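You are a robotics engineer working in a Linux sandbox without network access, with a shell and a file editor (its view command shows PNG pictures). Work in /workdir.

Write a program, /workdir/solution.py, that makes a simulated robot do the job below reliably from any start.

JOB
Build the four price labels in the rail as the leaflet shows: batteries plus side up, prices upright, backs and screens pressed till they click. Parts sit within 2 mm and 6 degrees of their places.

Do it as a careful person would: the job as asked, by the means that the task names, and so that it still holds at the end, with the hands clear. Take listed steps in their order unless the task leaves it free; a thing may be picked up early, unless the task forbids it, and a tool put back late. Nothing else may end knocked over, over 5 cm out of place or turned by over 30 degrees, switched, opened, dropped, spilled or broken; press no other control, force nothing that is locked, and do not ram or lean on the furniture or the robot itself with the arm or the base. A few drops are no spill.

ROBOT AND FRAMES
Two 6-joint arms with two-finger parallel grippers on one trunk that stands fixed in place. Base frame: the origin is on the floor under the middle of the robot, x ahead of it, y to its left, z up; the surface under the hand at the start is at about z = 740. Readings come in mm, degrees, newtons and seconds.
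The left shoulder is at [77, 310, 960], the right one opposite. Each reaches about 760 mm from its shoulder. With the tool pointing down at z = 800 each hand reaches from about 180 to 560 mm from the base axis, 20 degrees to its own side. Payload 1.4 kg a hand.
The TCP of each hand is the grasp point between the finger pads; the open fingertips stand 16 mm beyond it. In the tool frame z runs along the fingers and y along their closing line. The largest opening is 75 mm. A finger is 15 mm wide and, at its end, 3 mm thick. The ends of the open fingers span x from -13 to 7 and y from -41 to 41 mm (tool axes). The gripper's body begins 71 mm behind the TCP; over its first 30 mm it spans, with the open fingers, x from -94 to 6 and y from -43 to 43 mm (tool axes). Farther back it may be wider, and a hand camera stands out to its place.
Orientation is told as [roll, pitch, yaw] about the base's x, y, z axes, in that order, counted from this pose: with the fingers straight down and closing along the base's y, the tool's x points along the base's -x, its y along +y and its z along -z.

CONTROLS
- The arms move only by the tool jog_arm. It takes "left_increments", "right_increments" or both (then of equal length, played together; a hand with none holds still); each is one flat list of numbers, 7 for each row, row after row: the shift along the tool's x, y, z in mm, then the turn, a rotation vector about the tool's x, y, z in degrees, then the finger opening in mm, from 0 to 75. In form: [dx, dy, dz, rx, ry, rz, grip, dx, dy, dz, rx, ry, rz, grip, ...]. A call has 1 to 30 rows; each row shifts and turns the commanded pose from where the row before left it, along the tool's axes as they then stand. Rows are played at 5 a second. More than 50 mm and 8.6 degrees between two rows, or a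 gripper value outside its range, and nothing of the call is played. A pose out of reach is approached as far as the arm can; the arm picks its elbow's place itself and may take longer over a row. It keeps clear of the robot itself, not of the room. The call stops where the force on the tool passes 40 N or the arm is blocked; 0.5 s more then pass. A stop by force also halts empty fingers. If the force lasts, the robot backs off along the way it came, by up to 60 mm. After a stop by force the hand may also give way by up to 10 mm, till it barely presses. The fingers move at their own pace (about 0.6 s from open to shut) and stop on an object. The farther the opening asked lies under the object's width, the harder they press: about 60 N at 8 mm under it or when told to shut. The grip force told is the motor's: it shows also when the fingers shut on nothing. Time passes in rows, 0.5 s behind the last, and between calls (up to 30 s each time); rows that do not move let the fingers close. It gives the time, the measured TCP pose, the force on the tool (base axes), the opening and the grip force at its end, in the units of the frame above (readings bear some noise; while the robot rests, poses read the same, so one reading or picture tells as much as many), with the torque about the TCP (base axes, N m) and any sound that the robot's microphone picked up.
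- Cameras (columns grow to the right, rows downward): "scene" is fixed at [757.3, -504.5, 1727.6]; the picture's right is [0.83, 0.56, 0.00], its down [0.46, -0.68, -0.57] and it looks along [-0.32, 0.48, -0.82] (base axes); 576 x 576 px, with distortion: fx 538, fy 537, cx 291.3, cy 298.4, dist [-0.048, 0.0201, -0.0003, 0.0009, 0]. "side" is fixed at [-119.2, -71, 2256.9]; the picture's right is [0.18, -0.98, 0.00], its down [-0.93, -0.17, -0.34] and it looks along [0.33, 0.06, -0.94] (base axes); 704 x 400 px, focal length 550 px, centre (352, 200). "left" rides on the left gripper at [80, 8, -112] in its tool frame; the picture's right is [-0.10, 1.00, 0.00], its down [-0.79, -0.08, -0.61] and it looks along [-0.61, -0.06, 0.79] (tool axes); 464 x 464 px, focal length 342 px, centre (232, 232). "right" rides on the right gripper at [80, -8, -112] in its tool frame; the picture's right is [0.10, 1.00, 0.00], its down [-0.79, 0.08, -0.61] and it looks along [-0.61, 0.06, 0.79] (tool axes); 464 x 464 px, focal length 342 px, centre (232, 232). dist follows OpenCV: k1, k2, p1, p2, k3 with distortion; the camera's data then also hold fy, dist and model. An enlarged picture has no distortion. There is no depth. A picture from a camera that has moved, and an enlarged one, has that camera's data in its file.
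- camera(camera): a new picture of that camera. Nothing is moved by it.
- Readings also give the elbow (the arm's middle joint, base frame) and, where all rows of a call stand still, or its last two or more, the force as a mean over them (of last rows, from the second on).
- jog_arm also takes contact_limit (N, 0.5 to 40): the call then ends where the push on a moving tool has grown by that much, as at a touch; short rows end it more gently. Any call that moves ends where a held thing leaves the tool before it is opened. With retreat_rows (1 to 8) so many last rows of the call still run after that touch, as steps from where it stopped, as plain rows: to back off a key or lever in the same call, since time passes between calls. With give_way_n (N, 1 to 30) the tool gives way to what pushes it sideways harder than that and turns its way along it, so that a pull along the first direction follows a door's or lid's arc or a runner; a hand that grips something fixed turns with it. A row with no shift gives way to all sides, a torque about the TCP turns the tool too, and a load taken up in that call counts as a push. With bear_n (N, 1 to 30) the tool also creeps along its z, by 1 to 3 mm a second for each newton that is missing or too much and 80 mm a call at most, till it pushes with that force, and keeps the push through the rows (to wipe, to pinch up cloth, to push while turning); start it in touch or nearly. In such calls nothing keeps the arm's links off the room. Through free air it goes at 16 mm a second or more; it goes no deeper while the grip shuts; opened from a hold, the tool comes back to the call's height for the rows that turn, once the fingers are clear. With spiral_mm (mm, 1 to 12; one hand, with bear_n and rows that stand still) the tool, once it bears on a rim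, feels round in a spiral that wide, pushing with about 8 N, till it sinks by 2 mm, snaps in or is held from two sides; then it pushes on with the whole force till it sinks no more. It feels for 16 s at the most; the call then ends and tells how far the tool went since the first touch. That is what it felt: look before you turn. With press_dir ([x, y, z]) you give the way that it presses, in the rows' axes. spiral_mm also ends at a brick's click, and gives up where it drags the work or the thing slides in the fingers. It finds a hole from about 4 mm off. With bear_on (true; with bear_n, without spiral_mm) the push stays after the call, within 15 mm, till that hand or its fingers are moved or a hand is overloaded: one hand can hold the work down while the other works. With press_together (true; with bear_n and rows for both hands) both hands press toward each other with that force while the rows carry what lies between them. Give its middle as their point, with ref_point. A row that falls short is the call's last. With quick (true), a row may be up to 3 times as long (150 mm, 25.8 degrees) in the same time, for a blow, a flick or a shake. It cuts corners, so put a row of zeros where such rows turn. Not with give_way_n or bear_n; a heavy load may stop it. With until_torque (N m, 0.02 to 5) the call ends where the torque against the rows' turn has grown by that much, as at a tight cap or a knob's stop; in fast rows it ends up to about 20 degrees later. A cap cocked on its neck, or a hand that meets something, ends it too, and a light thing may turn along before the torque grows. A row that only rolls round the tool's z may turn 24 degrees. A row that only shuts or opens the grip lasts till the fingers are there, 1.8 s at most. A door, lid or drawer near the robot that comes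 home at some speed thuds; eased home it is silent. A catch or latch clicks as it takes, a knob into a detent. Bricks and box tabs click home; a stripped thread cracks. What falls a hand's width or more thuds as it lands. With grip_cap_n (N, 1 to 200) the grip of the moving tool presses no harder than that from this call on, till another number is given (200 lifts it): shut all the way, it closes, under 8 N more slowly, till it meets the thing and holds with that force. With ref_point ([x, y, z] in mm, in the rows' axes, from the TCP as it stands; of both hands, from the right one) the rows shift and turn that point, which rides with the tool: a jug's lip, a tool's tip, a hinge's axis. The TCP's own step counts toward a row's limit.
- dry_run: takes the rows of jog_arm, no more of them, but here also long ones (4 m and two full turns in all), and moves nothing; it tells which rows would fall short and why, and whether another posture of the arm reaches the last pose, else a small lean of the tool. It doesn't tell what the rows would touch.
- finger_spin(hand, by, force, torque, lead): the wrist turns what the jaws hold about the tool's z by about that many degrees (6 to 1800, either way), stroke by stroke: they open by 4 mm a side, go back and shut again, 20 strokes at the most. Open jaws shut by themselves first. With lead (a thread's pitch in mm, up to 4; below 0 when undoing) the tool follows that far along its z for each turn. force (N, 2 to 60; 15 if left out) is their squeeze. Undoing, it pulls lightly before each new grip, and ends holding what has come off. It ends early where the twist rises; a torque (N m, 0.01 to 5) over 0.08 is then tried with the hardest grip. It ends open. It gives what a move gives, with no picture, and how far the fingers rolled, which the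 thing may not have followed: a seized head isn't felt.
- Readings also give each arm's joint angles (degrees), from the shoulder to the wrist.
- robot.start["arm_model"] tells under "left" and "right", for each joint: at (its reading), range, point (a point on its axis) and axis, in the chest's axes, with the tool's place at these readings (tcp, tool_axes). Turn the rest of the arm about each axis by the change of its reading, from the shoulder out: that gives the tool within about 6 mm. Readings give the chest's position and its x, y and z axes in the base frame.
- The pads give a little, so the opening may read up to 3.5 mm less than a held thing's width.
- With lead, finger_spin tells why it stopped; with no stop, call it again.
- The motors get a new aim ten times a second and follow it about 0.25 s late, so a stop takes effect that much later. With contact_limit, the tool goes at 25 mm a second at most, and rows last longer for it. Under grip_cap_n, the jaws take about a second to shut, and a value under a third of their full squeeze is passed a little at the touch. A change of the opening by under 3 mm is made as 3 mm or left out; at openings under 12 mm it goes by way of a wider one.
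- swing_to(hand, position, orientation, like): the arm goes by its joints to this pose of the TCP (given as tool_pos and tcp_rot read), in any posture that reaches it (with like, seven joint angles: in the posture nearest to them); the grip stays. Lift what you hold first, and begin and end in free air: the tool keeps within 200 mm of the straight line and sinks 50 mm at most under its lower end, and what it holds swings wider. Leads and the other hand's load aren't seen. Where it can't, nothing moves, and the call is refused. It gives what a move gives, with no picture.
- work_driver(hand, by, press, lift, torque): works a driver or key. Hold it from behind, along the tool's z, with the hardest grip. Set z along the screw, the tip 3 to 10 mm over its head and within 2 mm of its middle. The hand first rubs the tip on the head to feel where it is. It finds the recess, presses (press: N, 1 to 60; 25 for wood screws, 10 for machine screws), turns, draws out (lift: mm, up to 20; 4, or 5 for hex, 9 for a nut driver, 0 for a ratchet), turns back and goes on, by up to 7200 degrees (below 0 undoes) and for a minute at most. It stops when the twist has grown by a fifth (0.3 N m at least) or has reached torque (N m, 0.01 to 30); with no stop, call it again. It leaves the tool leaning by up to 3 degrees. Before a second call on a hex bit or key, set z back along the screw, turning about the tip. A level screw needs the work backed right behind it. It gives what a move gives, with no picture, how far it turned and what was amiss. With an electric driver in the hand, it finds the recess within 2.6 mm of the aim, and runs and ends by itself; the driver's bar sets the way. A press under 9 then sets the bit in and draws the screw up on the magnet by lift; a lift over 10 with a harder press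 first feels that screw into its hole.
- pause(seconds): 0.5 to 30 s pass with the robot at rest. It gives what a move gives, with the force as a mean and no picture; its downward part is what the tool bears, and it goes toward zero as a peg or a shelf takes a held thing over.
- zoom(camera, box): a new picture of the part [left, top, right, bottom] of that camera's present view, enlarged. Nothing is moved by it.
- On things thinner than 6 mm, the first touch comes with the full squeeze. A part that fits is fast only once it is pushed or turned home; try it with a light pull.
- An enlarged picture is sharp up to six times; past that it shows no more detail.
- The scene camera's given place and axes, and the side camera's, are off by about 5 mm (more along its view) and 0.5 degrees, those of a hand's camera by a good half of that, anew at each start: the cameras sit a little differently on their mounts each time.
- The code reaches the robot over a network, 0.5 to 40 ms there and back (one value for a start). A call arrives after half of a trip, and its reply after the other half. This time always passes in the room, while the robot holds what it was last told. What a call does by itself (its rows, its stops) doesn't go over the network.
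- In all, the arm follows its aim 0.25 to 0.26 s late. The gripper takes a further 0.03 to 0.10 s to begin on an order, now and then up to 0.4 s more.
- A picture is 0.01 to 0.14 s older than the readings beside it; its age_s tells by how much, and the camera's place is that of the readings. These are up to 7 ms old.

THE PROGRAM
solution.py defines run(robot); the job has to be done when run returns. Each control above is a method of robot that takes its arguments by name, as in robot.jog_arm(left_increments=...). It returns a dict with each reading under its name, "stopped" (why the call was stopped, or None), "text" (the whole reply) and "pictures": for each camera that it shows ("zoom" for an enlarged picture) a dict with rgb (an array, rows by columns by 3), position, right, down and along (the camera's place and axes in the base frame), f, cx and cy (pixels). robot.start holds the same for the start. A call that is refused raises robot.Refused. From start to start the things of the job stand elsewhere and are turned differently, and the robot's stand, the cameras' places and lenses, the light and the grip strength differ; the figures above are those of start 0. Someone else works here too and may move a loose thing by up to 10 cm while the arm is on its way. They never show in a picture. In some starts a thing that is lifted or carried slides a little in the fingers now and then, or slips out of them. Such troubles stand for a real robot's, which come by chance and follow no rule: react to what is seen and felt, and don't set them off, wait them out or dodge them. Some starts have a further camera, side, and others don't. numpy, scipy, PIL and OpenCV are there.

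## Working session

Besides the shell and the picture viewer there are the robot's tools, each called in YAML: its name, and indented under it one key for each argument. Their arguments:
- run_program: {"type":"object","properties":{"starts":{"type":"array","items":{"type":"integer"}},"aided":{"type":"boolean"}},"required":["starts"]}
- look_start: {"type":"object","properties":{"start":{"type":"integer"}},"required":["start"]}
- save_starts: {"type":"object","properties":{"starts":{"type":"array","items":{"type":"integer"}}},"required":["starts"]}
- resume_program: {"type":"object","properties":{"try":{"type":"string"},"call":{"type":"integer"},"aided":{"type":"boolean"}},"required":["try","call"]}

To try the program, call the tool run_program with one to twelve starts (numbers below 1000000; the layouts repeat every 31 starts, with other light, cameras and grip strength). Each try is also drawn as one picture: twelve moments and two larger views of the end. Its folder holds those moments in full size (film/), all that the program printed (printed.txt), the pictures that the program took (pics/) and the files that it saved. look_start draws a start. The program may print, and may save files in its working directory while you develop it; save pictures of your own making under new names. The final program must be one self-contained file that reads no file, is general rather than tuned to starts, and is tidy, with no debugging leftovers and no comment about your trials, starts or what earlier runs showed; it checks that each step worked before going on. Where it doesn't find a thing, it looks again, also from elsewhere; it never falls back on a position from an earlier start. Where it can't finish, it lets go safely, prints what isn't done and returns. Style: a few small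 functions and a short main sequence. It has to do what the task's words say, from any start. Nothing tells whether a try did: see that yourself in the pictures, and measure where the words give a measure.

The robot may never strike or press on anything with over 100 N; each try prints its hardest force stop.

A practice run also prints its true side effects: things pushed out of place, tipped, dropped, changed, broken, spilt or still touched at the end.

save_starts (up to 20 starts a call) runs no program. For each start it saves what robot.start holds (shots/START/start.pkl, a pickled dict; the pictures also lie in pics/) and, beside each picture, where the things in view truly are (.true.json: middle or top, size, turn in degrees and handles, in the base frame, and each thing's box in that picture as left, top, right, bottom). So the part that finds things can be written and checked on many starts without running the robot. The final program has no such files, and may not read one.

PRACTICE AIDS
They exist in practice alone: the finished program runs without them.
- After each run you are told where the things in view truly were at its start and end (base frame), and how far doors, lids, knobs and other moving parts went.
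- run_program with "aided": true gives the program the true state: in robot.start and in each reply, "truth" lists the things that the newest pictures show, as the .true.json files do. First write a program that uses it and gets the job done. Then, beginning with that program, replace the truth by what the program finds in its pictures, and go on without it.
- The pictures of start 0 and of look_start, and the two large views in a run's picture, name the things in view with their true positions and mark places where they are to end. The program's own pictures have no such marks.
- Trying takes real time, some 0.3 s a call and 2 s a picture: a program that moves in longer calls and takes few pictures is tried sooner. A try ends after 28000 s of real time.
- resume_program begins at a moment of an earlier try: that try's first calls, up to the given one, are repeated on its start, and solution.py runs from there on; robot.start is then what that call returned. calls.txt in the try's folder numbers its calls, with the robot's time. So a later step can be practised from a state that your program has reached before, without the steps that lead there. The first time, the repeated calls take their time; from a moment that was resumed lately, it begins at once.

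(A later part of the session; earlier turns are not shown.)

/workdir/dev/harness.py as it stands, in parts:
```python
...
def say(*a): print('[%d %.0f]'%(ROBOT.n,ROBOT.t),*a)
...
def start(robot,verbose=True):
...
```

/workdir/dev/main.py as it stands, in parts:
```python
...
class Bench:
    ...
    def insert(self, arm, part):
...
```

run_program:
  starts: [2]
  aided: true

```text
start 2: the program ran to its end; ended at 171 s after 98 calls; force stops 0; side effects: el back yellow is still touched; picture: runs/013_start2/film.png
truly, at the start (base frame, mm): label rail middle [421.0, 92.0, 751.0], turned -90.0 degrees; coin battery middle [501.0, 118.0, 759.0], turned -84.0 degrees; coin battery middle [507.0, 58.0, 759.0], turned -84.0 degrees; coin battery middle [514.0, -2.0, 759.0], turned -84.0 degrees; coin battery middle [521.0, -61.0, 759.0], turned -84.0 degrees; green label back middle [313.0, 577.0, 751.0], turned 114.0 degrees; green label screen middle [500.0, -184.0, 746.0], turned 24.0 degrees; white label back middle [508.0, 277.0, 751.0], turned -76.0 degrees; white label screen middle [307.0, -87.0, 746.0], turned 108.0 degrees; red label back middle [281.0, 224.0, 751.0], turned -127.0 degrees; red label screen middle [364.0, -340.0, 746.0], turned 56.0 degrees; yellow label back middle [440.0, 441.0, 751.0], turned 16.0 degrees; yellow label screen middle [326.0, -223.0, 746.0], turned 130.0 degrees; battery board middle [511.0, 28.0, 748.0], turned -84.0 degrees; leaflet middle [698.0, 90.0, 873.0], turned -81.0 degrees
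truly, at the end (base frame, mm): label rail middle [421.0, 92.0, 751.0], turned -90.0 degrees; coin battery middle [501.0, 118.0, 759.0], turned -84.0 degrees; coin battery middle [507.0, 58.0, 759.0], turned -84.0 degrees; coin battery middle [514.0, -2.0, 759.0], turned -84.0 degrees; coin battery middle [521.0, -61.0, 759.0], turned -84.0 degrees; green label back middle [421.0, 242.0, 768.0], turned -89.0 degrees; green label screen middle [500.0, -184.0, 746.0], turned 24.0 degrees; white label back middle [421.0, 138.0, 767.0], turned -90.0 degrees; white label screen middle [307.0, -87.0, 746.0], turned 108.0 degrees; red label back middle [421.0, 40.0, 767.0], turned -90.0 degrees; red label screen middle [364.0, -340.0, 746.0], turned 56.0 degrees; yellow label back middle [420.0, -53.0, 771.0], turned -90.0 degrees; yellow label screen middle [326.0, -223.0, 746.0], turned 130.0 degrees; battery board middle [511.0, 28.0, 748.0], turned -84.0 degrees; leaflet middle [698.0, 90.0, 873.0], turned -81.0 degrees; end cap middle [393.0, -607.0, 754.0], turned 0.0 degrees
pening 42.6
[87 154]   held 0.80 [ 4.3   0.07 25.64 -0.    9.9   0.11] over seat [ 4.75 -2.52 26.33  0.25 -0.63 -0.5 ]
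[87 154]   sight rail 0.83 [-3.98 -8.38 -1.04  0.21 -0.32  0.62] zero [ 0.   -0.24  0.68  1.8   0.1  -0.33]
[88 157]   approach miss [-0.04 -1.2   2.22 -0.22  0.    0.23] sag [ 0.23  0.19 -0.47  0.01  0.26 -0.04]
[89 160]   approach miss [ 0.19  0.19  0.74 -0.07  0.01 -0.06] sag [ 0.22  0.16 -0.59  0.21  0.32  0.03]
[90 160]   held 0.79 [ 4.11  0.02 25.9  -0.03  9.74  0.02] over seat [ 0.17  0.17  9.02  0.08 -0.16  0.16]
[90 160]   sight rail 0.77 [ 2.07 -1.32 -0.79  0.13 -0.49 -0.19] zero [ 0.   -0.26  0.82  2.12 -0.15 -0.34]
[91 163]   approach miss [-0.1  -0.92 -0.74  0.2  -0.16 -0.27] sag [ 0.19  0.35 -0.7   0.17  0.06  0.27]
[92 163]   held 0.81 [ 4.52  0.12 25.37 -0.04 10.    0.08] over seat [-0.45 -0.93 11.2  -0.23  0.1   0.18]
[92 163]   sight rail 0.76 [-0.68  0.34  2.04 -1.62  0.84 -0.53] zero [ 0.    0.01  0.28  0.7  -0.65 -0.1 ]
[93 166]   push 5 off [-0.78 -1.39 -4.77 -0.32  0.05 -0.62] F [-1.4, 2.7, 9.1]
[94 167]   push 10 off [-0.52 -1.89 -3.22 -0.12  0.25 -0.62] F [-0.8, 1.0, 14.1]
[95 168]   push 16 off [-0.38 -2.78 -1.73  0.1   0.35 -0.52] F [-5.1, 5.8, 20.1]
[96 169]   push 22 off [-0.13 -3.08 -0.78  0.38  0.55 -0.61] F [-3.4, 4.1, 25.8]
[97 171]   push 28 off [ 4.12 -5.49  5.81  1.1   1.15 -0.51] F [2.5, -2.6, 30.7]
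[98 171]   reply stopped in row 1 (left hand): the arm was blocked; the commanded pose is now the measured one ['stops so far: 1', 'stopped in row 1 (left hand): the arm was blocked; the commanded pose is now the measured one']
Traceback (most recent call last):
  File "solution.py", line 13, in run
    b.align(a,p);b.insert(a,p);say('inspect',*b.inspect(a,p),'true',true_miss(b,p));b.done.append(p)
                 ~~~~~~~~^^^^^
  File "/workdir/dev/main.py", line 645, in insert
    if "click" in arm.push([(tool, force - 3), (tool, force), (tool, force)]):
                  ~~~~~~~~^^^^^^^^^^^^^^^^^^^^^^^^^^^^^^^^^^^^^^^^^^^^^^^^^^^
  File "/workdir/dev/harness.py", line 27, in g
    r=f(*a,**k);after(r,*a,**k);return r
  File "/workdir/dev/main.py", line 445, in push
    return self.play(aims)
           ~~~~~~~~~^^^^^^
  File "/workdir/dev/main.py", line 403, in play
    raise Mishap(f"the {self.hand} arm was stopped: {self.reply['stopped']}")
main.Mishap: the left arm was stopped: stopped in row 1 (left hand): the arm was blocked; the commanded pose is now the measured one
[98 171] pictures 23 real 139 s
```

```bash
cd /workdir && head -n 100 runs/013_start2/printed.txt | cut -c1-220
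```

```text
[2 1] calib 0.6335141319145099
[4 3] calib 0.7588611985448835
[4 3] == green label's back left [ 2.  0. 24.  0. -0.  0.]
[6 8]   sight green label's back 0.78 [ 8.05  1.44  1.45 -1.15 -1.83 -1.41] zero [0.   0.08 0.57 1.25 0.98 0.01]
[7 11]   approach miss [ 1.16  1.75  0.06 -0.42 -0.05 -0.06] sag [ 0.12  0.12 -0.23 -0.22  0.26  0.18]
[8 13]   approach miss [-0.56 -1.15  0.9  -0.01 -0.04  0.25] sag [ 0.17 -0.23  0.17 -0.26  0.31 -0.01]
[9 15]   approach miss [ 0.54 -0.92 -0.7   0.28  0.25 -0.16] sag [ 0.15 -0.15  0.17 -0.23 -0.05  0.12]
[10 17] opening 43.2
[13 27]   held 0.76 [ 2.97  0.14 23.9  -0.1   0.14  0.37] over seat [ 0.09 -2.7  25.29 -0.49 -0.48 -0.58]
[13 27]   sight rail 0.71 [  5.24 -14.22  -1.46   0.02  -0.84  -1.89] zero [ 0.   -0.41  0.57  1.96  0.19 -0.01]
[14 30]   approach miss [ 0.48 -1.76  1.14  0.    0.05 -0.02] sag [ 0.17 -0.   -0.42  0.19 -0.01  0.16]
[15 33]   approach miss [ 0.8   0.23  0.45  0.01 -0.07  0.17] sag [ 0.01 -0.03 -0.49  0.3  -0.08 -0.17]
[16 33]   held 0.74 [ 2.78  0.16 24.1  -0.11 -0.06  0.37] over seat [-0.58  0.25  9.35  0.   -0.27 -0.17]
[16 33]   sight rail 0.72 [ 0.94  0.52  0.26  0.01 -0.15  0.1 ] zero [ 0.   -0.43  0.58  2.03  0.03 -0.01]
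[17 36]   approach miss [ 0.33 -0.95  0.07 -0.    0.11 -0.22] sag [ 0.04  0.08 -0.7   0.39  0.03  0.08]
[18 36]   held 0.76 [ 3.02  0.17 23.82 -0.12  0.12  0.38] over seat [-0.61 -0.96 10.22  0.01  0.29  0.21]
[18 36]   sight rail 0.74 [-0.24 -0.33 -0.41 -0.07  0.04  0.  ] zero [ 0.   -0.47  0.55  2.02  0.05 -0.01]
[19 39]   push 5 off [-1.25 -2.05 -6.67  0.42 -0.15 -0.22] F [-0.4, 0.1, 12.3]
[20 40]   push 10 off [-1.17 -2.46 -5.79  0.52 -0.26 -0.22] F [-1.7, -0.2, 16.8]
[21 41]   push 16 off [-1.57 -3.04 -5.1   0.62 -0.25 -0.22] F [0.9, 0.1, 22.8]
[22 42]   push 22 off [-1.56 -2.73 -3.03  0.72 -0.26 -0.12] F [-1.0, 0.8, 26.1]
[23 43]   push 28 off [-1.03 -6.62  2.12  1.52 -0.06 -0.12] F [0.3, 1.9, 30.5]
[24 44]   push 34 off [-0.94 -7.02  2.71  1.62 -0.06 -0.02] F [1.9, 0.5, 35.2]
[25 46]   push 0 off [-0.43 -0.96 -5.76  0.22  0.14 -0.01] F [-0.8, 0.5, 6.6]
[28 49]   sight rail 0.70 [-0.49 -0.32  2.19 -0.09  0.11  0.01] zero [ 0.   -0.1   0.58  1.51  0.13 -0.01]
[28 49] inspect [-1.16  0.17  3.17 -0.86  0.15  0.42] 0.7664272056548169 true (array([0., 0., 1.]), 1.0, 0)
[28 49] == white label's back left [ 2.  0. 24.  0. -0.  0.]
[30 52]   sight white label's back 0.78 [-3.42 -7.89 -0.63 -0.33  0.03 -1.83] zero [ 0.   -0.13  0.48  1.33  0.04 -0.01]
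[31 55]   approach miss [-0.77  1.3  -3.13 -0.12  0.06 -0.04] sag [ 0.11  0.17 -0.09 -0.21  0.12  0.19]
[32 57]   approach miss [ 0.38 -1.64  1.99  0.48  0.15  0.16] sag [ 0.13 -0.14 -0.03 -0.46  0.1   0.06]
[33 60]   approach miss [-0.65  1.21 -2.08 -0.52 -0.24 -0.25] sag [ 0.13  0.29 -0.3  -0.06  0.06  0.31]
[34 61] opening 42.9
[36 64]   held 0.75 [-0.15  0.05 26.1   0.24  0.46 -0.02] over seat [ 5.86 -2.12 22.17 -0.71  0.34 -0.59]
[36 64]   sight rail 0.77 [-0.14  6.19 -1.21  0.75 -0.24  0.2 ] zero [ 0.   -0.43  0.67  2.18  0.2  -0.01]
[37 68]   approach miss [ 0.56 -0.05  1.28  0.19 -0.16  0.27] sag [-0.01  0.18 -0.41  0.08 -0.18 -0.11]
[38 70]   approach miss [ 0.86 -0.33  0.44  0.18  0.15 -0.02] sag [-0.08  0.07 -0.36 -0.09 -0.13 -0.16]
[39 70]   held 0.73 [-0.09  0.01 26.02  0.39  0.45 -0.07] over seat [-0.98 -0.45  9.63 -0.33  0.15  0.07]
[39 70]   sight rail 0.75 [ 1.27 -1.09  0.25 -0.19  0.01 -0.23] zero [ 0.   -0.37  0.63  2.01  0.12 -0.01]
[40 73]   approach miss [-1.14  0.37 -0.31 -0.16 -0.05 -0.11] sag [ 0.05  0.06 -0.25 -0.02 -0.09  0.08]
[41 75]   approach miss [-0.38 -0.56  0.4   0.24  0.14  0.1 ] sag [ 0.14 -0.15 -0.01 -0.33 -0.08  0.07]
[42 75]   held 0.76 [-0.07  0.03 26.04  0.45  0.55 -0.04] over seat [ 0.29 -0.66  9.58 -0.3   0.24 -0.14]
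[42 75]   sight rail 0.71 [ 0.16  0.07 -1.07 -0.86  0.4  -0.07] zero [ 0.   -0.36  0.35  1.36  0.05 -0.01]
[43 79]   approach miss [-0.13  0.59 -0.27 -0.16  0.15 -0.11] sag [ 0.2  -0.2   0.12 -0.34  0.13  0.24]
[44 79]   held 0.72 [-0.1  -0.03 26.08  0.44  0.51 -0.12] over seat [ 0.1   0.6  10.24  0.17  0.1   0.2 ]
[44 79]   sight rail 0.78 [-0.26  0.2   1.02  0.94 -0.21  0.08] zero [ 0.   -0.36  0.62  1.99  0.32 -0.01]
[45 82]   push 5 off [ 0.45 -0.53 -1.31  0.27  0.02 -0.14] F [4.5, -2.9, 10.3]
[46 83]   push 10 off [ 0.45 -0.84 -0.52  0.27  0.02 -0.14] F [3.4, -0.9, 13.0]
[47 84]   reply None ['heard: snap']
[47 84]   push 16 off [ 0.17 -1.35  1.2   0.17 -0.09 -0.04] F [0.0, 0.0, 20.5]
[48 85]   push 22 off [ 0.84 -2.19  2.35  0.37 -0.08 -0.14] F [0.8, -0.4, 24.7]
[49 86]   push 28 off [ 1.9  -4.45  5.72  0.87  0.11 -0.14] F [0.4, 0.9, 29.0]
[50 88]   push 34 off [ 1.89 -5.56  8.43  1.27  0.22 -0.13] F [0.5, 0.1, 33.3]
[51 89]   push 0 off [ 0.58  0.16 -0.85 -0.13  0.02 -0.13] F [2.0, 0.3, 5.4]
[54 92]   sight rail 0.68 [-0.11 -0.99  1.13 -0.53  0.64 -0.06] zero [ 0.   -0.07  0.43  1.14  0.62 -0.01]
[54 92] inspect [-1.63  0.16  1.19 -0.27 -0.93  0.2 ] 0.7371815452685059 true (array([0., 0., 0.]), 0.0, 0)
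[54 92] == red label's back left [ 2.  0. 24.  0. -0.  0.]
[56 95]   sight red label's back 0.80 [ 6.36 -4.25  0.08  0.17 -1.02 -1.61] zero [ 0.    0.06  0.52  0.95 -0.39 -0.01]
[57 98]   approach miss [-0.38 -4.73  1.39  0.57 -0.31 -0.04] sag [-0.05 -0.14 -0.45 -0.44 -0.09  0.03]
[58 100]   approach miss [-0.13  2.57 -0.61 -0.13  0.2   0.27] sag [ 0.2  -0.3  -0.04 -0.54  0.08  0.01]
[59 102]   approach miss [ 0.47 -0.78  0.27 -0.13 -0.   -0.13] sag [ 0.04 -0.18 -0.32 -0.24  0.06 -0.02]
[60 104] opening 43.2
[62 108]   held 0.76 [-0.72  0.07 23.64 -0.02  0.08  0.08] over seat [ 3.85  0.03 26.23  0.01 -0.35 -0.11]
[62 108]   sight rail 0.70 [-2.47  5.32 -2.57 -1.12 -0.27  0.21] zero [ 0.   -0.07  0.3   0.61 -1.3  -0.01]
[63 112]   approach miss [-1.93  2.11 -2.49 -0.6  -0.47  0.02] sag [ 0.06  0.16 -0.28  0.14  0.08 -0.02]
[64 114]   approach miss [ 1.99 -1.1   1.64  0.4   0.13 -0.15] sag [-0.1   0.09 -0.58  0.11 -0.07 -0.03]
[65 116]   approach miss [-1.99 -0.07 -2.11 -0.4  -0.17  0.33] sag [ 0.15  0.47 -0.7   0.33  0.04 -0.11]
[66 116]   held 0.74 [-0.09  0.11 22.9  -0.02  0.51  0.07] over seat [ 1.43  0.14 12.85  0.4   0.25 -0.32]
[66 116]   sight rail 0.75 [-0.38  0.03  0.98  1.12  0.61 -0.12] zero [ 0.   -0.15  0.45  1.02 -0.16 -0.02]
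[67 119]   approach miss [-0.27 -0.56  1.14  0.21  0.35 -0.2 ] sag [ 0.26 -0.01 -0.12 -0.15  0.18  0.19]
[68 122]   approach miss [ 0.15  0.8   0.    0.02 -0.26  0.09] sag [ 0.11  0.04 -0.17 -0.   -0.03 -0.05]
[69 122]   held 0.77 [-0.28  0.16 23.11  0.05  0.31  0.11] over seat [ 0.14  0.84  9.8  -0.1  -0.46 -0.13]
[69 122]   sight rail 0.72 [ 0.23 -0.39 -0.15  0.07 -0.04  0.02] zero [ 0.   -0.17  0.47  1.09 -0.13 -0.02]
[70 125]   approach miss [ 0.91 -0.1   0.66  0.16 -0.01 -0.05] sag [-0.01  0.01 -0.28  0.01 -0.14 -0.11]
[71 125]   held 0.77 [-0.5   0.14 23.34  0.1   0.1   0.15] over seat [-0.68 -0.18  9.1  -0.2  -0.21  0.01]
[71 125]   sight rail 0.73 [-0.36 -0.15 -1.12  0.65 -0.25  0.06] zero [ 0.   -0.37  0.68  1.74  0.08 -0.02]
[72 128]   push 5 off [-0.07 -0.04 -1.94  0.04  0.15 -0.14] F [3.1, -1.1, 10.6]
[73 129]   push 10 off [-0.17 -0.64 -1.02 -0.06  0.06 -0.14] F [0.6, -0.7, 13.7]
[74 130]   reply None ['heard: snap']
[74 130]   push 16 off [ 0.12 -0.97  0.86  0.14 -0.05 -0.15] F [0.0, 3.1, 18.5]
[75 131]   push 22 off [ 0.02 -1.56  2.04  0.24 -0.05 -0.15] F [1.2, 0.8, 24.5]
[76 132]   push 28 off [ 1.07 -3.3   4.46  0.64  0.15 -0.14] F [2.1, 0.3, 29.5]
[77 133]   push 34 off [ 2.24 -5.03  8.97  1.04  0.45 -0.04] F [3.0, -1.2, 33.0]
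[78 134]   push 0 off [ 0.34  0.44 -1.6  -0.16  0.05 -0.14] F [-2.9, 4.6, 5.1]
[81 137]   sight rail 0.59 [ 1.68  0.49  4.05 -2.38  0.11 -0.16] zero [ 0.    0.42  0.13 -0.36 -1.3  -0.02]
[81 137] inspect [-3.44 -0.25  3.93  1.34  0.59  0.11] 0.7607613848284756 true (array([0., 0., 0.]), 0.0, 0)
[81 137] == yellow label's back left [ -0.11   0.    24.97   0.   -10.     0.  ]
[83 144]   sight yellow label's back 0.82 [ 0.39  9.11 -2.37  1.74 -1.59 -1.55] zero [ 0.   -0.2   0.57  1.53  0.22 -0.31]
[84 147]   approach miss [-0.41  0.32 -1.03 -0.19  0.29 -0.06] sag [ 0.03 -0.1   0.23 -0.59  0.08 -0.01]
[85 148] opening 42.6
[87 154]   held 0.80 [ 4.3   0.07 25.64 -0.    9.9   0.11] over seat [ 4.75 -2.52 26.33  0.25 -0.63 -0.5 ]
[87 154]   sight rail 0.83 [-3.98 -8.38 -1.04  0.21 -0.32  0.62] zero [ 0.   -0.24  0.68  1.8   0.1  -0.33]
[88 157]   approach miss [-0.04 -1.2   2.22 -0.22  0.    0.23] sag [ 0.23  0.19 -0.47  0.01  0.26 -0.04]
[89 160]   approach miss [ 0.19  0.19  0.74 -0.07  0.01 -0.06] sag [ 0.22  0.16 -0.59  0.21  0.32  0.03]
[90 160]   held 0.79 [ 4.11  0.02 25.9  -0.03  9.74  0.02] over seat [ 0.17  0.17  9.02  0.08 -0.16  0.16]
[90 160]   sight rail 0.77 [ 2.07 -1.32 -0.79  0.13 -0.49 -0.19] zero [ 0.   -0.26  0.82  2.12 -0.15 -0.34]
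[91 163]   approach miss [-0.1  -0.92 -0.74  0.2  -0.16 -0.27] sag [ 0.19  0.35 -0.7   0.17  0.06  0.27]
[92 163]   held 0.81 [ 4.52  0.12 25.37 -0.04 10.    0.08] over seat [-0.45 -0.93 11.2  -0.23  0.1   0.18]
[92 163]   sight rail 0.76 [-0.68  0.34  2.04 -1.62  0.84 -0.53] zero [ 0.    0.01  0.28  0.7  -0.65 -0.1 ]
[93 166]   push 5 off [-0.78 -1.39 -4.77 -0.32  0.05 -0.62] F [-1.4, 2.7, 9.1]
[94 167]   push 10 off [-0.52 -1.89 -3.22 -0.12  0.25 -0.62] F [-0.8, 1.0, 14.1]
```

View /workdir/runs/013_start2/film.png

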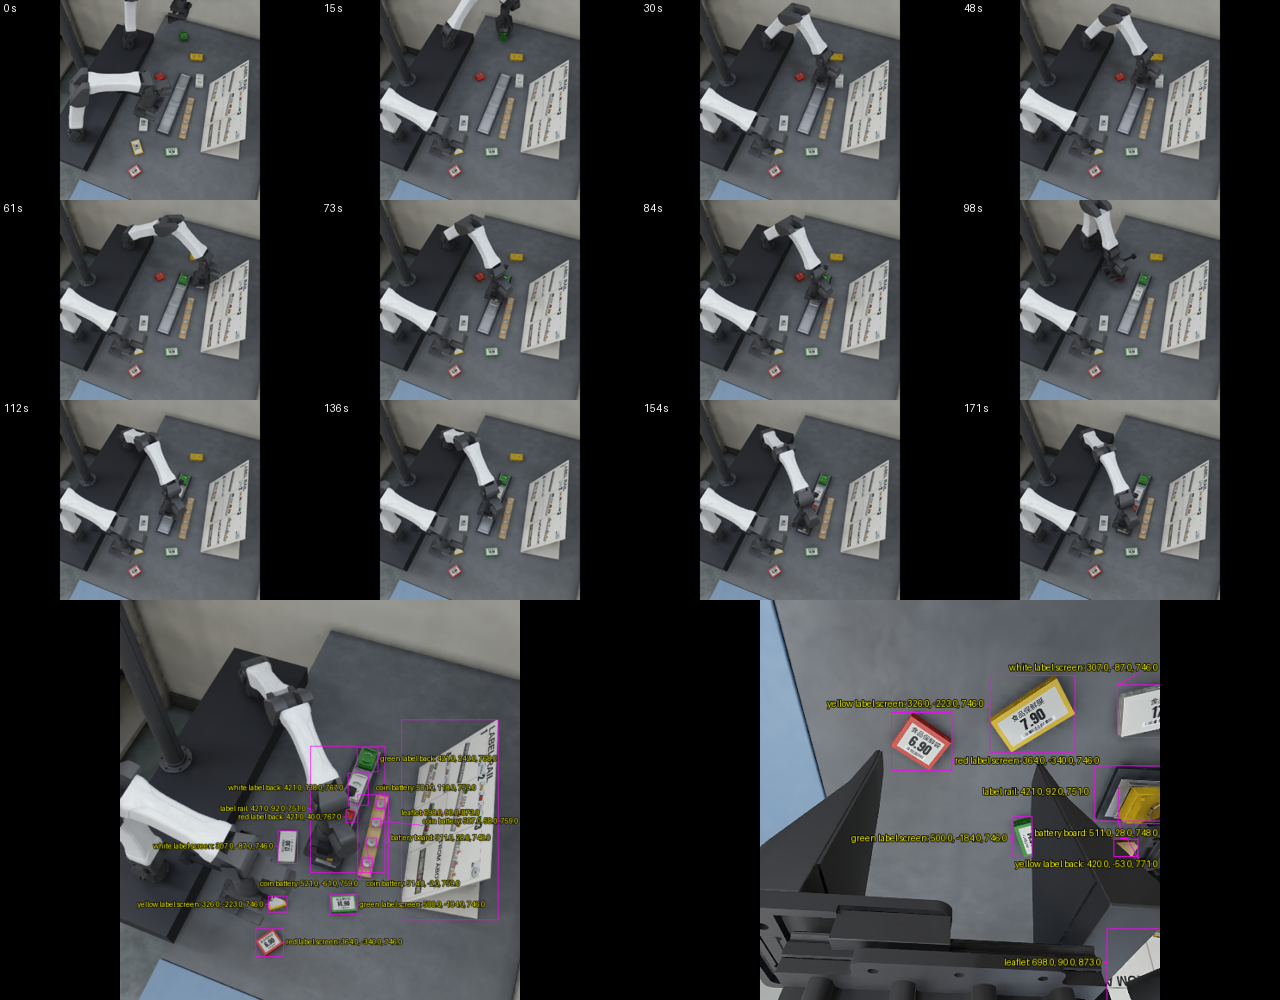

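```bash
cd /workdir && cat >> dev/harness.py <<'E'

def snapshot(b,tag=''):
    rs=[(a.robot,a.reply) for a in b.arms]
    for a in b.arms: a.robot=None;a.reply={k:v for k,v in a.reply.items() if k not in('pictures','truth')}
    pickle.dump(b,open('state_%d.pkl'%ROBOT.n,'wb'))
    for a,(r,p) in zip(b.arms,rs): a.robot=r;a.reply=p
    say('snapshot',tag)
def restore(run,n):
    b=pickle.load(open('/workdir/runs/%s/state_%d.pkl'%(run,n),'rb'));ROBOT.n=n
    for a in b.arms: a.robot=ROBOT
    return b
E
head -30 runs/013_start2/calls.txt | cut -c1-150; ls runs/013_start2 runs/013_start2/pics | head -60
```

```text
1 1.3 s swing_to
2 1.3 s zoom
3 2.8 s swing_to
4 2.8 s zoom
5 8.3 s jog_arm
6 8.3 s zoom
7 11.0 s jog_arm
8 13.1 s jog_arm
9 15.3 s jog_arm
10 16.6 s jog_arm
11 23.1 s jog_arm
12 26.9 s jog_arm
13 26.9 s zoom
14 30.4 s jog_arm
15 32.7 s jog_arm
16 32.7 s zoom
17 35.7 s jog_arm
18 35.7 s zoom
19 38.6 s jog_arm
20 39.7 s jog_arm
21 40.9 s jog_arm
22 42.0 s jog_arm
23 43.1 s jog_arm
24 44.2 s jog_arm
25 45.5 s jog_arm
26 47.7 s jog_arm
27 48.8 s jog_arm
28 48.8 s zoom
29 52.3 s jog_arm
30 52.3 s zoom
runs/013_start2:
calls.txt
film
film.png
fits.pkl
pics
printed.txt
solution.py

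runs/013_start2/pics:
000_left.json
000_left.png
000_right.json
000_right.png
000_scene.json
000_scene.png
000_side.json
000_side.png
002_zoom.json
002_zoom.png
004_zoom.json
004_zoom.png
007_zoom.json
007_zoom.png
016_zoom.json
016_zoom.png
020_zoom.json
020_zoom.png
023_zoom.json
023_zoom.png
035_zoom.json
035_zoom.png
037_zoom.json
037_zoom.png
045_zoom.json
045_zoom.png
049_zoom.json
049_zoom.png
053_zoom.json
053_zoom.png
056_zoom.json
056_zoom.png
068_zoom.json
068_zoom.png
070_zoom.json
070_zoom.png
078_zoom.json
078_zoom.png
083_zoom.json
083_zoom.png
087_zoom.json
087_zoom.png
089_zoom.json
089_zoom.png
101_zoom.json
101_zoom.png
104_zoom.json
104_zoom.png
109_zoom.json
109_zoom.png
```

```bash
cd /workdir && cat > solution.py <<'E'
import sys; sys.path.insert(0,'/workdir/dev')
from harness import *
import harness as H
def show(r,h='left'): say(r[h+'_tool_pos'],r[h+'_tcp_rot'],r[h+'_contact_force'],r[h+'_finger_gap'])
def run(robot):
    robot=start(robot);show(robot.start)
    r=robot.jog_arm(left_increments=[0,0,0,0,0,0,0]*2,bear_n=22,spiral_mm=4);show(r);print(r['text'])
    r=robot.jog_arm(left_increments=[0,0,0,0,0,0,0]*2);show(r)
    r=robot.jog_arm(left_increments=[0,0,0,0,0,0,55]*2);show(r)
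    r=robot.jog_arm(left_increments=[0,0,-20,0,0,0,55]*2);show(r)
E
```

```text
(no output)
```

resume_program:
  try: "013_start2"
  call: 19
  aided: true

```text
start 2: the program ran to its end; ended at 51 s after 4 calls; force stops 0; side effects: none; picture: runs/014_start2/film.png
truly, at the start (base frame, mm): label rail middle [421.0, 92.0, 751.0], turned -90.0 degrees; coin battery middle [501.0, 118.0, 759.0], turned -84.0 degrees; coin battery middle [507.0, 58.0, 759.0], turned -84.0 degrees; coin battery middle [514.0, -2.0, 759.0], turned -84.0 degrees; coin battery middle [521.0, -61.0, 759.0], turned -84.0 degrees; green label back middle [313.0, 577.0, 751.0], turned 114.0 degrees; green label screen middle [500.0, -184.0, 746.0], turned 24.0 degrees; white label back middle [508.0, 277.0, 751.0], turned -76.0 degrees; white label screen middle [307.0, -87.0, 746.0], turned 108.0 degrees; red label back middle [281.0, 224.0, 751.0], turned -127.0 degrees; red label screen middle [364.0, -340.0, 746.0], turned 56.0 degrees; yellow label back middle [440.0, 441.0, 751.0], turned 16.0 degrees; yellow label screen middle [326.0, -223.0, 746.0], turned 130.0 degrees; battery board middle [511.0, 28.0, 748.0], turned -84.0 degrees; leaflet middle [698.0, 90.0, 873.0], turned -81.0 degrees
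truly, at the end (base frame, mm): label rail middle [421.0, 92.0, 751.0], turned -90.0 degrees; coin battery middle [501.0, 118.0, 759.0], turned -84.0 degrees; coin battery middle [507.0, 58.0, 759.0], turned -84.0 degrees; coin battery middle [514.0, -2.0, 759.0], turned -84.0 degrees; coin battery middle [521.0, -61.0, 759.0], turned -84.0 degrees; green label back middle [421.0, 242.0, 767.0], turned -90.0 degrees; green label screen middle [500.0, -184.0, 746.0], turned 24.0 degrees; white label back middle [508.0, 277.0, 751.0], turned -76.0 degrees; white label screen middle [307.0, -87.0, 746.0], turned 108.0 degrees; red label back middle [281.0, 224.0, 751.0], turned -127.0 degrees; red label screen middle [364.0, -340.0, 746.0], turned 56.0 degrees; yellow label back middle [440.0, 441.0, 751.0], turned 16.0 degrees; yellow label screen middle [326.0, -223.0, 746.0], turned 130.0 degrees; battery board middle [511.0, 28.0, 748.0], turned -84.0 degrees; leaflet middle [698.0, 90.0, 873.0], turned -81.0 degrees; end cap middle [393.0, -607.0, 754.0], turned 0.0 degrees
[0 39] [418.7, 233.2, 785.2] [1.5, -0.8, -91.2] [0.2, -0.1, 12.2] 42.9
[1 48]   reply stopped in row 2 (left hand): it sank and bears again, or is held from two sides; the commanded pose is now the measured one ['the left tool went since the first touch: [2.3, 1.7, -6.6]', 'heard: snap', 'stopped in row 2 (left hand): it sank and bears again, or is held from two sides; the commanded pose is now the measured one']
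[1 48] [422.0, 237.1, 780.1] [2.2, -0.7, -91.6] [0.5, -0.8, 2.4] 43.2
time: 48.2
left_tool_pos: [422.0, 237.1, 780.1]
left_tcp_rot: [2.2, -0.7, -91.6]
left_contact_force: [0.5, -0.8, 2.4]
left_mean force: [0.17, 0.08, 11.97]
left_wrist_torque: [-0.06, -0.67, -0.11]
left_finger_gap: 43.2
left_finger_force: 56.1
left_joint angles: [16.5, 34.4, 0.0, 107.9, 35.4, 89.9, -75.1]
left_elbow: [222.0, 251.9, 1178.0]
right_tool_pos: [289.0, -300.2, 938.8]
right_tcp_rot: [-0.4, 0.8, -0.4]
right_contact_force: [0.1, 0.0, 0.3]
right_mean force: [3.29, 0.37, 0.62]
right_wrist_torque: [-0.01, 0.01, 0.02]
right_finger_gap: 75.1
right_finger_force: 0.2
right_joint angles: [0.1, 1.8, 0.0, 112.4, 66.7, 90.4, 0.5]
right_elbow: [88.1, -300.0, 1224.2]
left joints allow a turn about the tool's z of: [40.0, -200.0]
the left tool went since the first touch: [2.3, 1.7, -6.6]
chest position: [-0.2, -0.3, 960.0]
chest axes: [[1.0, 0.0, 0.0002], [0.0, 1.0, 0.0001], [-0.0002, -0.0001, 1.0]]
heard: snap
stopped in row 2 (left hand): it sank and bears again, or is held from two sides; the commanded pose is now the measured one
[2 49] [422.1, 237.1, 780.3] [2.2, -0.7, -91.6] [1.4, -0.8, 3.2] 43.2
[3 50] [422.5, 236.9, 780.1] [2.4, -0.8, -91.6] [2.9, -1.2, 0.2] 55.1
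[4 51] [417.4, 238.4, 808.4] [2.0, -0.7, -91.6] [-0.6, 0.0, -2.4] 55.1
```

```bash
cd /workdir && cat tmp/lay2.py | head -40; sed -n 1,80p tmp/reach.py; python - <<'E'
import pickle
s=pickle.load(open('shots/2/start.pkl','rb'))
print(s.keys())
for j in s['arm_model']['left']['joints'] if isinstance(s['arm_model']['left'],dict) and 'joints' in s['arm_model']['left'] else [s['arm_model']['left']]: print(j)
E
```

```text
import json,pickle,glob,sys
import numpy as np
from PIL import Image, ImageDraw
def things(i):
    d={}
    for f in glob.glob(f'shots/{i}/pics/*.true.json'):
        for t in json.load(open(f))['things']:
            d[(t['name'],tuple(t['centre']))]=t
    return list(d.values())
if __name__=='__main__':
  S=0.33
  W=Image.new('RGB',(int(1400*S)*4,int(900*S)*8),'white')
  D=ImageDraw.Draw(W)
  for i in range(32):
    s=pickle.load(open(f'shots/{i}/start.pkl','rb'))
    T=things(i)
    ox=(i%4)*int(1400*S);oy=(i//4)*int(900*S)
    P=lambda x,y:(ox+(700-y)*S,oy+(880-x)*S)
    D.rectangle([ox,oy,ox+1400*S,oy+900*S],outline='black')
    D.text((ox+3,oy+3),str(i),fill='black')
    for sy in (300,-300):
        x,y=P(60,sy);D.ellipse([x-4,y-4,x+4,y+4],fill='blue')
        D.arc([x-580*S,y-580*S,x+580*S,y+580*S],230,310,fill='lightblue')
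    r=[t for t in T if t['name']=='label rail'][0]
    lf=[t for t in T if t['name']=='leaflet']
    print(i,len(T),list(s['pictures'])[3:],'rail',r['centre'],r['yaw'],'leaf',[(l['centre'],l['yaw']) for l in lf],s['pictures']['scene']['position'],s['pictures']['scene']['f'],[t['name'] for t in T if t['tilt']], {t['name'] for t in T if 'label' not in t['name'] and 'battery' not in t['name'] and 'leaflet'!=t['name']})
    for t in T:
        c=np.array(t['centre'][:2]);a=np.radians(t['yaw']);u=np.array([np.cos(a),np.sin(a)]);v=np.array([-u[1],u[0]])
        pts=[P(*(c+u*t['size'][0]/2*p+v*t['size'][1]/2*q)) for p,q in((1,1),(1,-1),(-1,-1),(-1,1))]
        col=t['name'].split()[0]; col={'green':'green','red':'red','yellow':'orange','white':'gray'}.get(col,'black')
        D.polygon(pts,outline=col,fill=col if 'back' in t['name'] else None)
        if 'screen' in t['name'] or 'rail' in t['name']: D.line([P(*c),P(*(c+v*45))],fill=col)
  W.save('tmp/lay.png')
import sys;sys.path.insert(0,'/workdir/dev');sys.path.insert(0,'tmp')
from rig import *
from geo import *
from lay2 import things
import collections
def good(h,x,y,z,yaw,tilt,up=35):
    for dz in (0,up):
        T=top(x,y,z+dz,yaw,tilt);q=ik(h,T)
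        if q is None or not ok(h,T) or np.degrees(q[2])<32: return False
    return True
TIL=(0,10,20,30,40,-10,-20)
cnt=collections.Counter()
for i in range(31):
    T=things(i);D={t['name']:t for t in T};r=D['label rail'];a=np.radians(r['yaw']);u=np.array([np.cos(a),np.sin(a)])
    out=[]
    P={}
    for c in LEN:
        p=np.array(r['centre'][:2])+u*AT[c]
        P[c]=[(h,d,t) for t in TIL for h in SIDE for d in (0,180) if good(h,*p,785,r['yaw']+d,t)]
        for k in ('back','screen'):
            t_=D.get(f'{c} label {k}')
            if t_ is None: out.append(c[0]+k[0]+':?');continue
            pk=[(h,d,t) for t in TIL for h in SIDE for d in (0,180) if good(h,*t_['centre'][:2],758,t_['yaw']+d,t)]
            direct=[g for g in pk if g in P[c] or (k=='back' and (g[0],180-g[1],g[2]) in P[c])]
            s='D%d'%direct[0][2] if direct else 'R%d'%pk[0][2] if pk else 'X%d'%min(np.hypot(t_['centre'][0]-60,t_['centre'][1]-s*300) for s in (1,-1))
            out.append(c[0]+k[0]+':'+s);cnt[k,s[0],s[1:] if s[0]!='X' else '']+=1
    bs=[]
    for b in T:
        if 'coin' in b['name']:
            o=[(h[0],t) for t in TIL for h in SIDE if any(good(h,*b['centre'][:2],775,y,t) for y in range(-180,180,10))]
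            bs.append('%s%d'%o[0] if o else 'X')

    print(i,' '.join(out),'| pl',[''.join('%s%d '%(h[0],min([abs(t) for hh,d,t in P[c] if hh==h])) for h in SIDE if any(g[0]==h for g in P[c])).strip() for c in LEN],bs)
print(sorted(cnt.items()))
dict_keys(['stopped', 'text', 'time', 'left_tool_pos', 'left_tcp_rot', 'left_contact_force', 'left_wrist_torque', 'left_finger_gap', 'left_finger_force', 'left_joint angles', 'left_elbow', 'right_tool_pos', 'right_tcp_rot', 'right_contact_force', 'right_wrist_torque', 'right_finger_gap', 'right_finger_force', 'right_joint angles', 'right_elbow', 'chest position', 'chest axes', 'pictures', 'arm_model'])
{'at': [-33.0, 5.0, 0.0, 93.94, 81.14, 90.24, -32.46], 'range': [[-148.0, 173.0], [-88.0, 118.0], [0.0, 0.0], [2.0, 175.0], [-88.0, 88.0], [2.0, 178.0], [-118.0, 118.0]], 'point': [[60.0, 300.0, -40.9], [76.8, 310.9, 0.0], [76.8, 310.9, 0.0], [96.1, 323.4, 263.0], [306.9, 460.3, 284.2], [339.9, 481.8, 210.1], [306.7, 460.3, 174.9]], 'axis': [[0.0, 0.0, -1.0], [-0.5446, 0.8387, 0.0], [0.0, 0.0, 0.0], [-0.5446, 0.8387, 0.0], [-0.5446, 0.8387, 0.0], [0.8387, 0.5446, -0.0014], [0.0034, -0.0027, 1.0]], 'slides': [False, False, False, False, False, False, False], 'tcp': [262.2, 460.3, 44.0], 'tool_axes': [[-1.0, -0.0093, 0.0034], [-0.0093, 1.0, 0.0027], [-0.0034, 0.0027, -1.0]]}
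```

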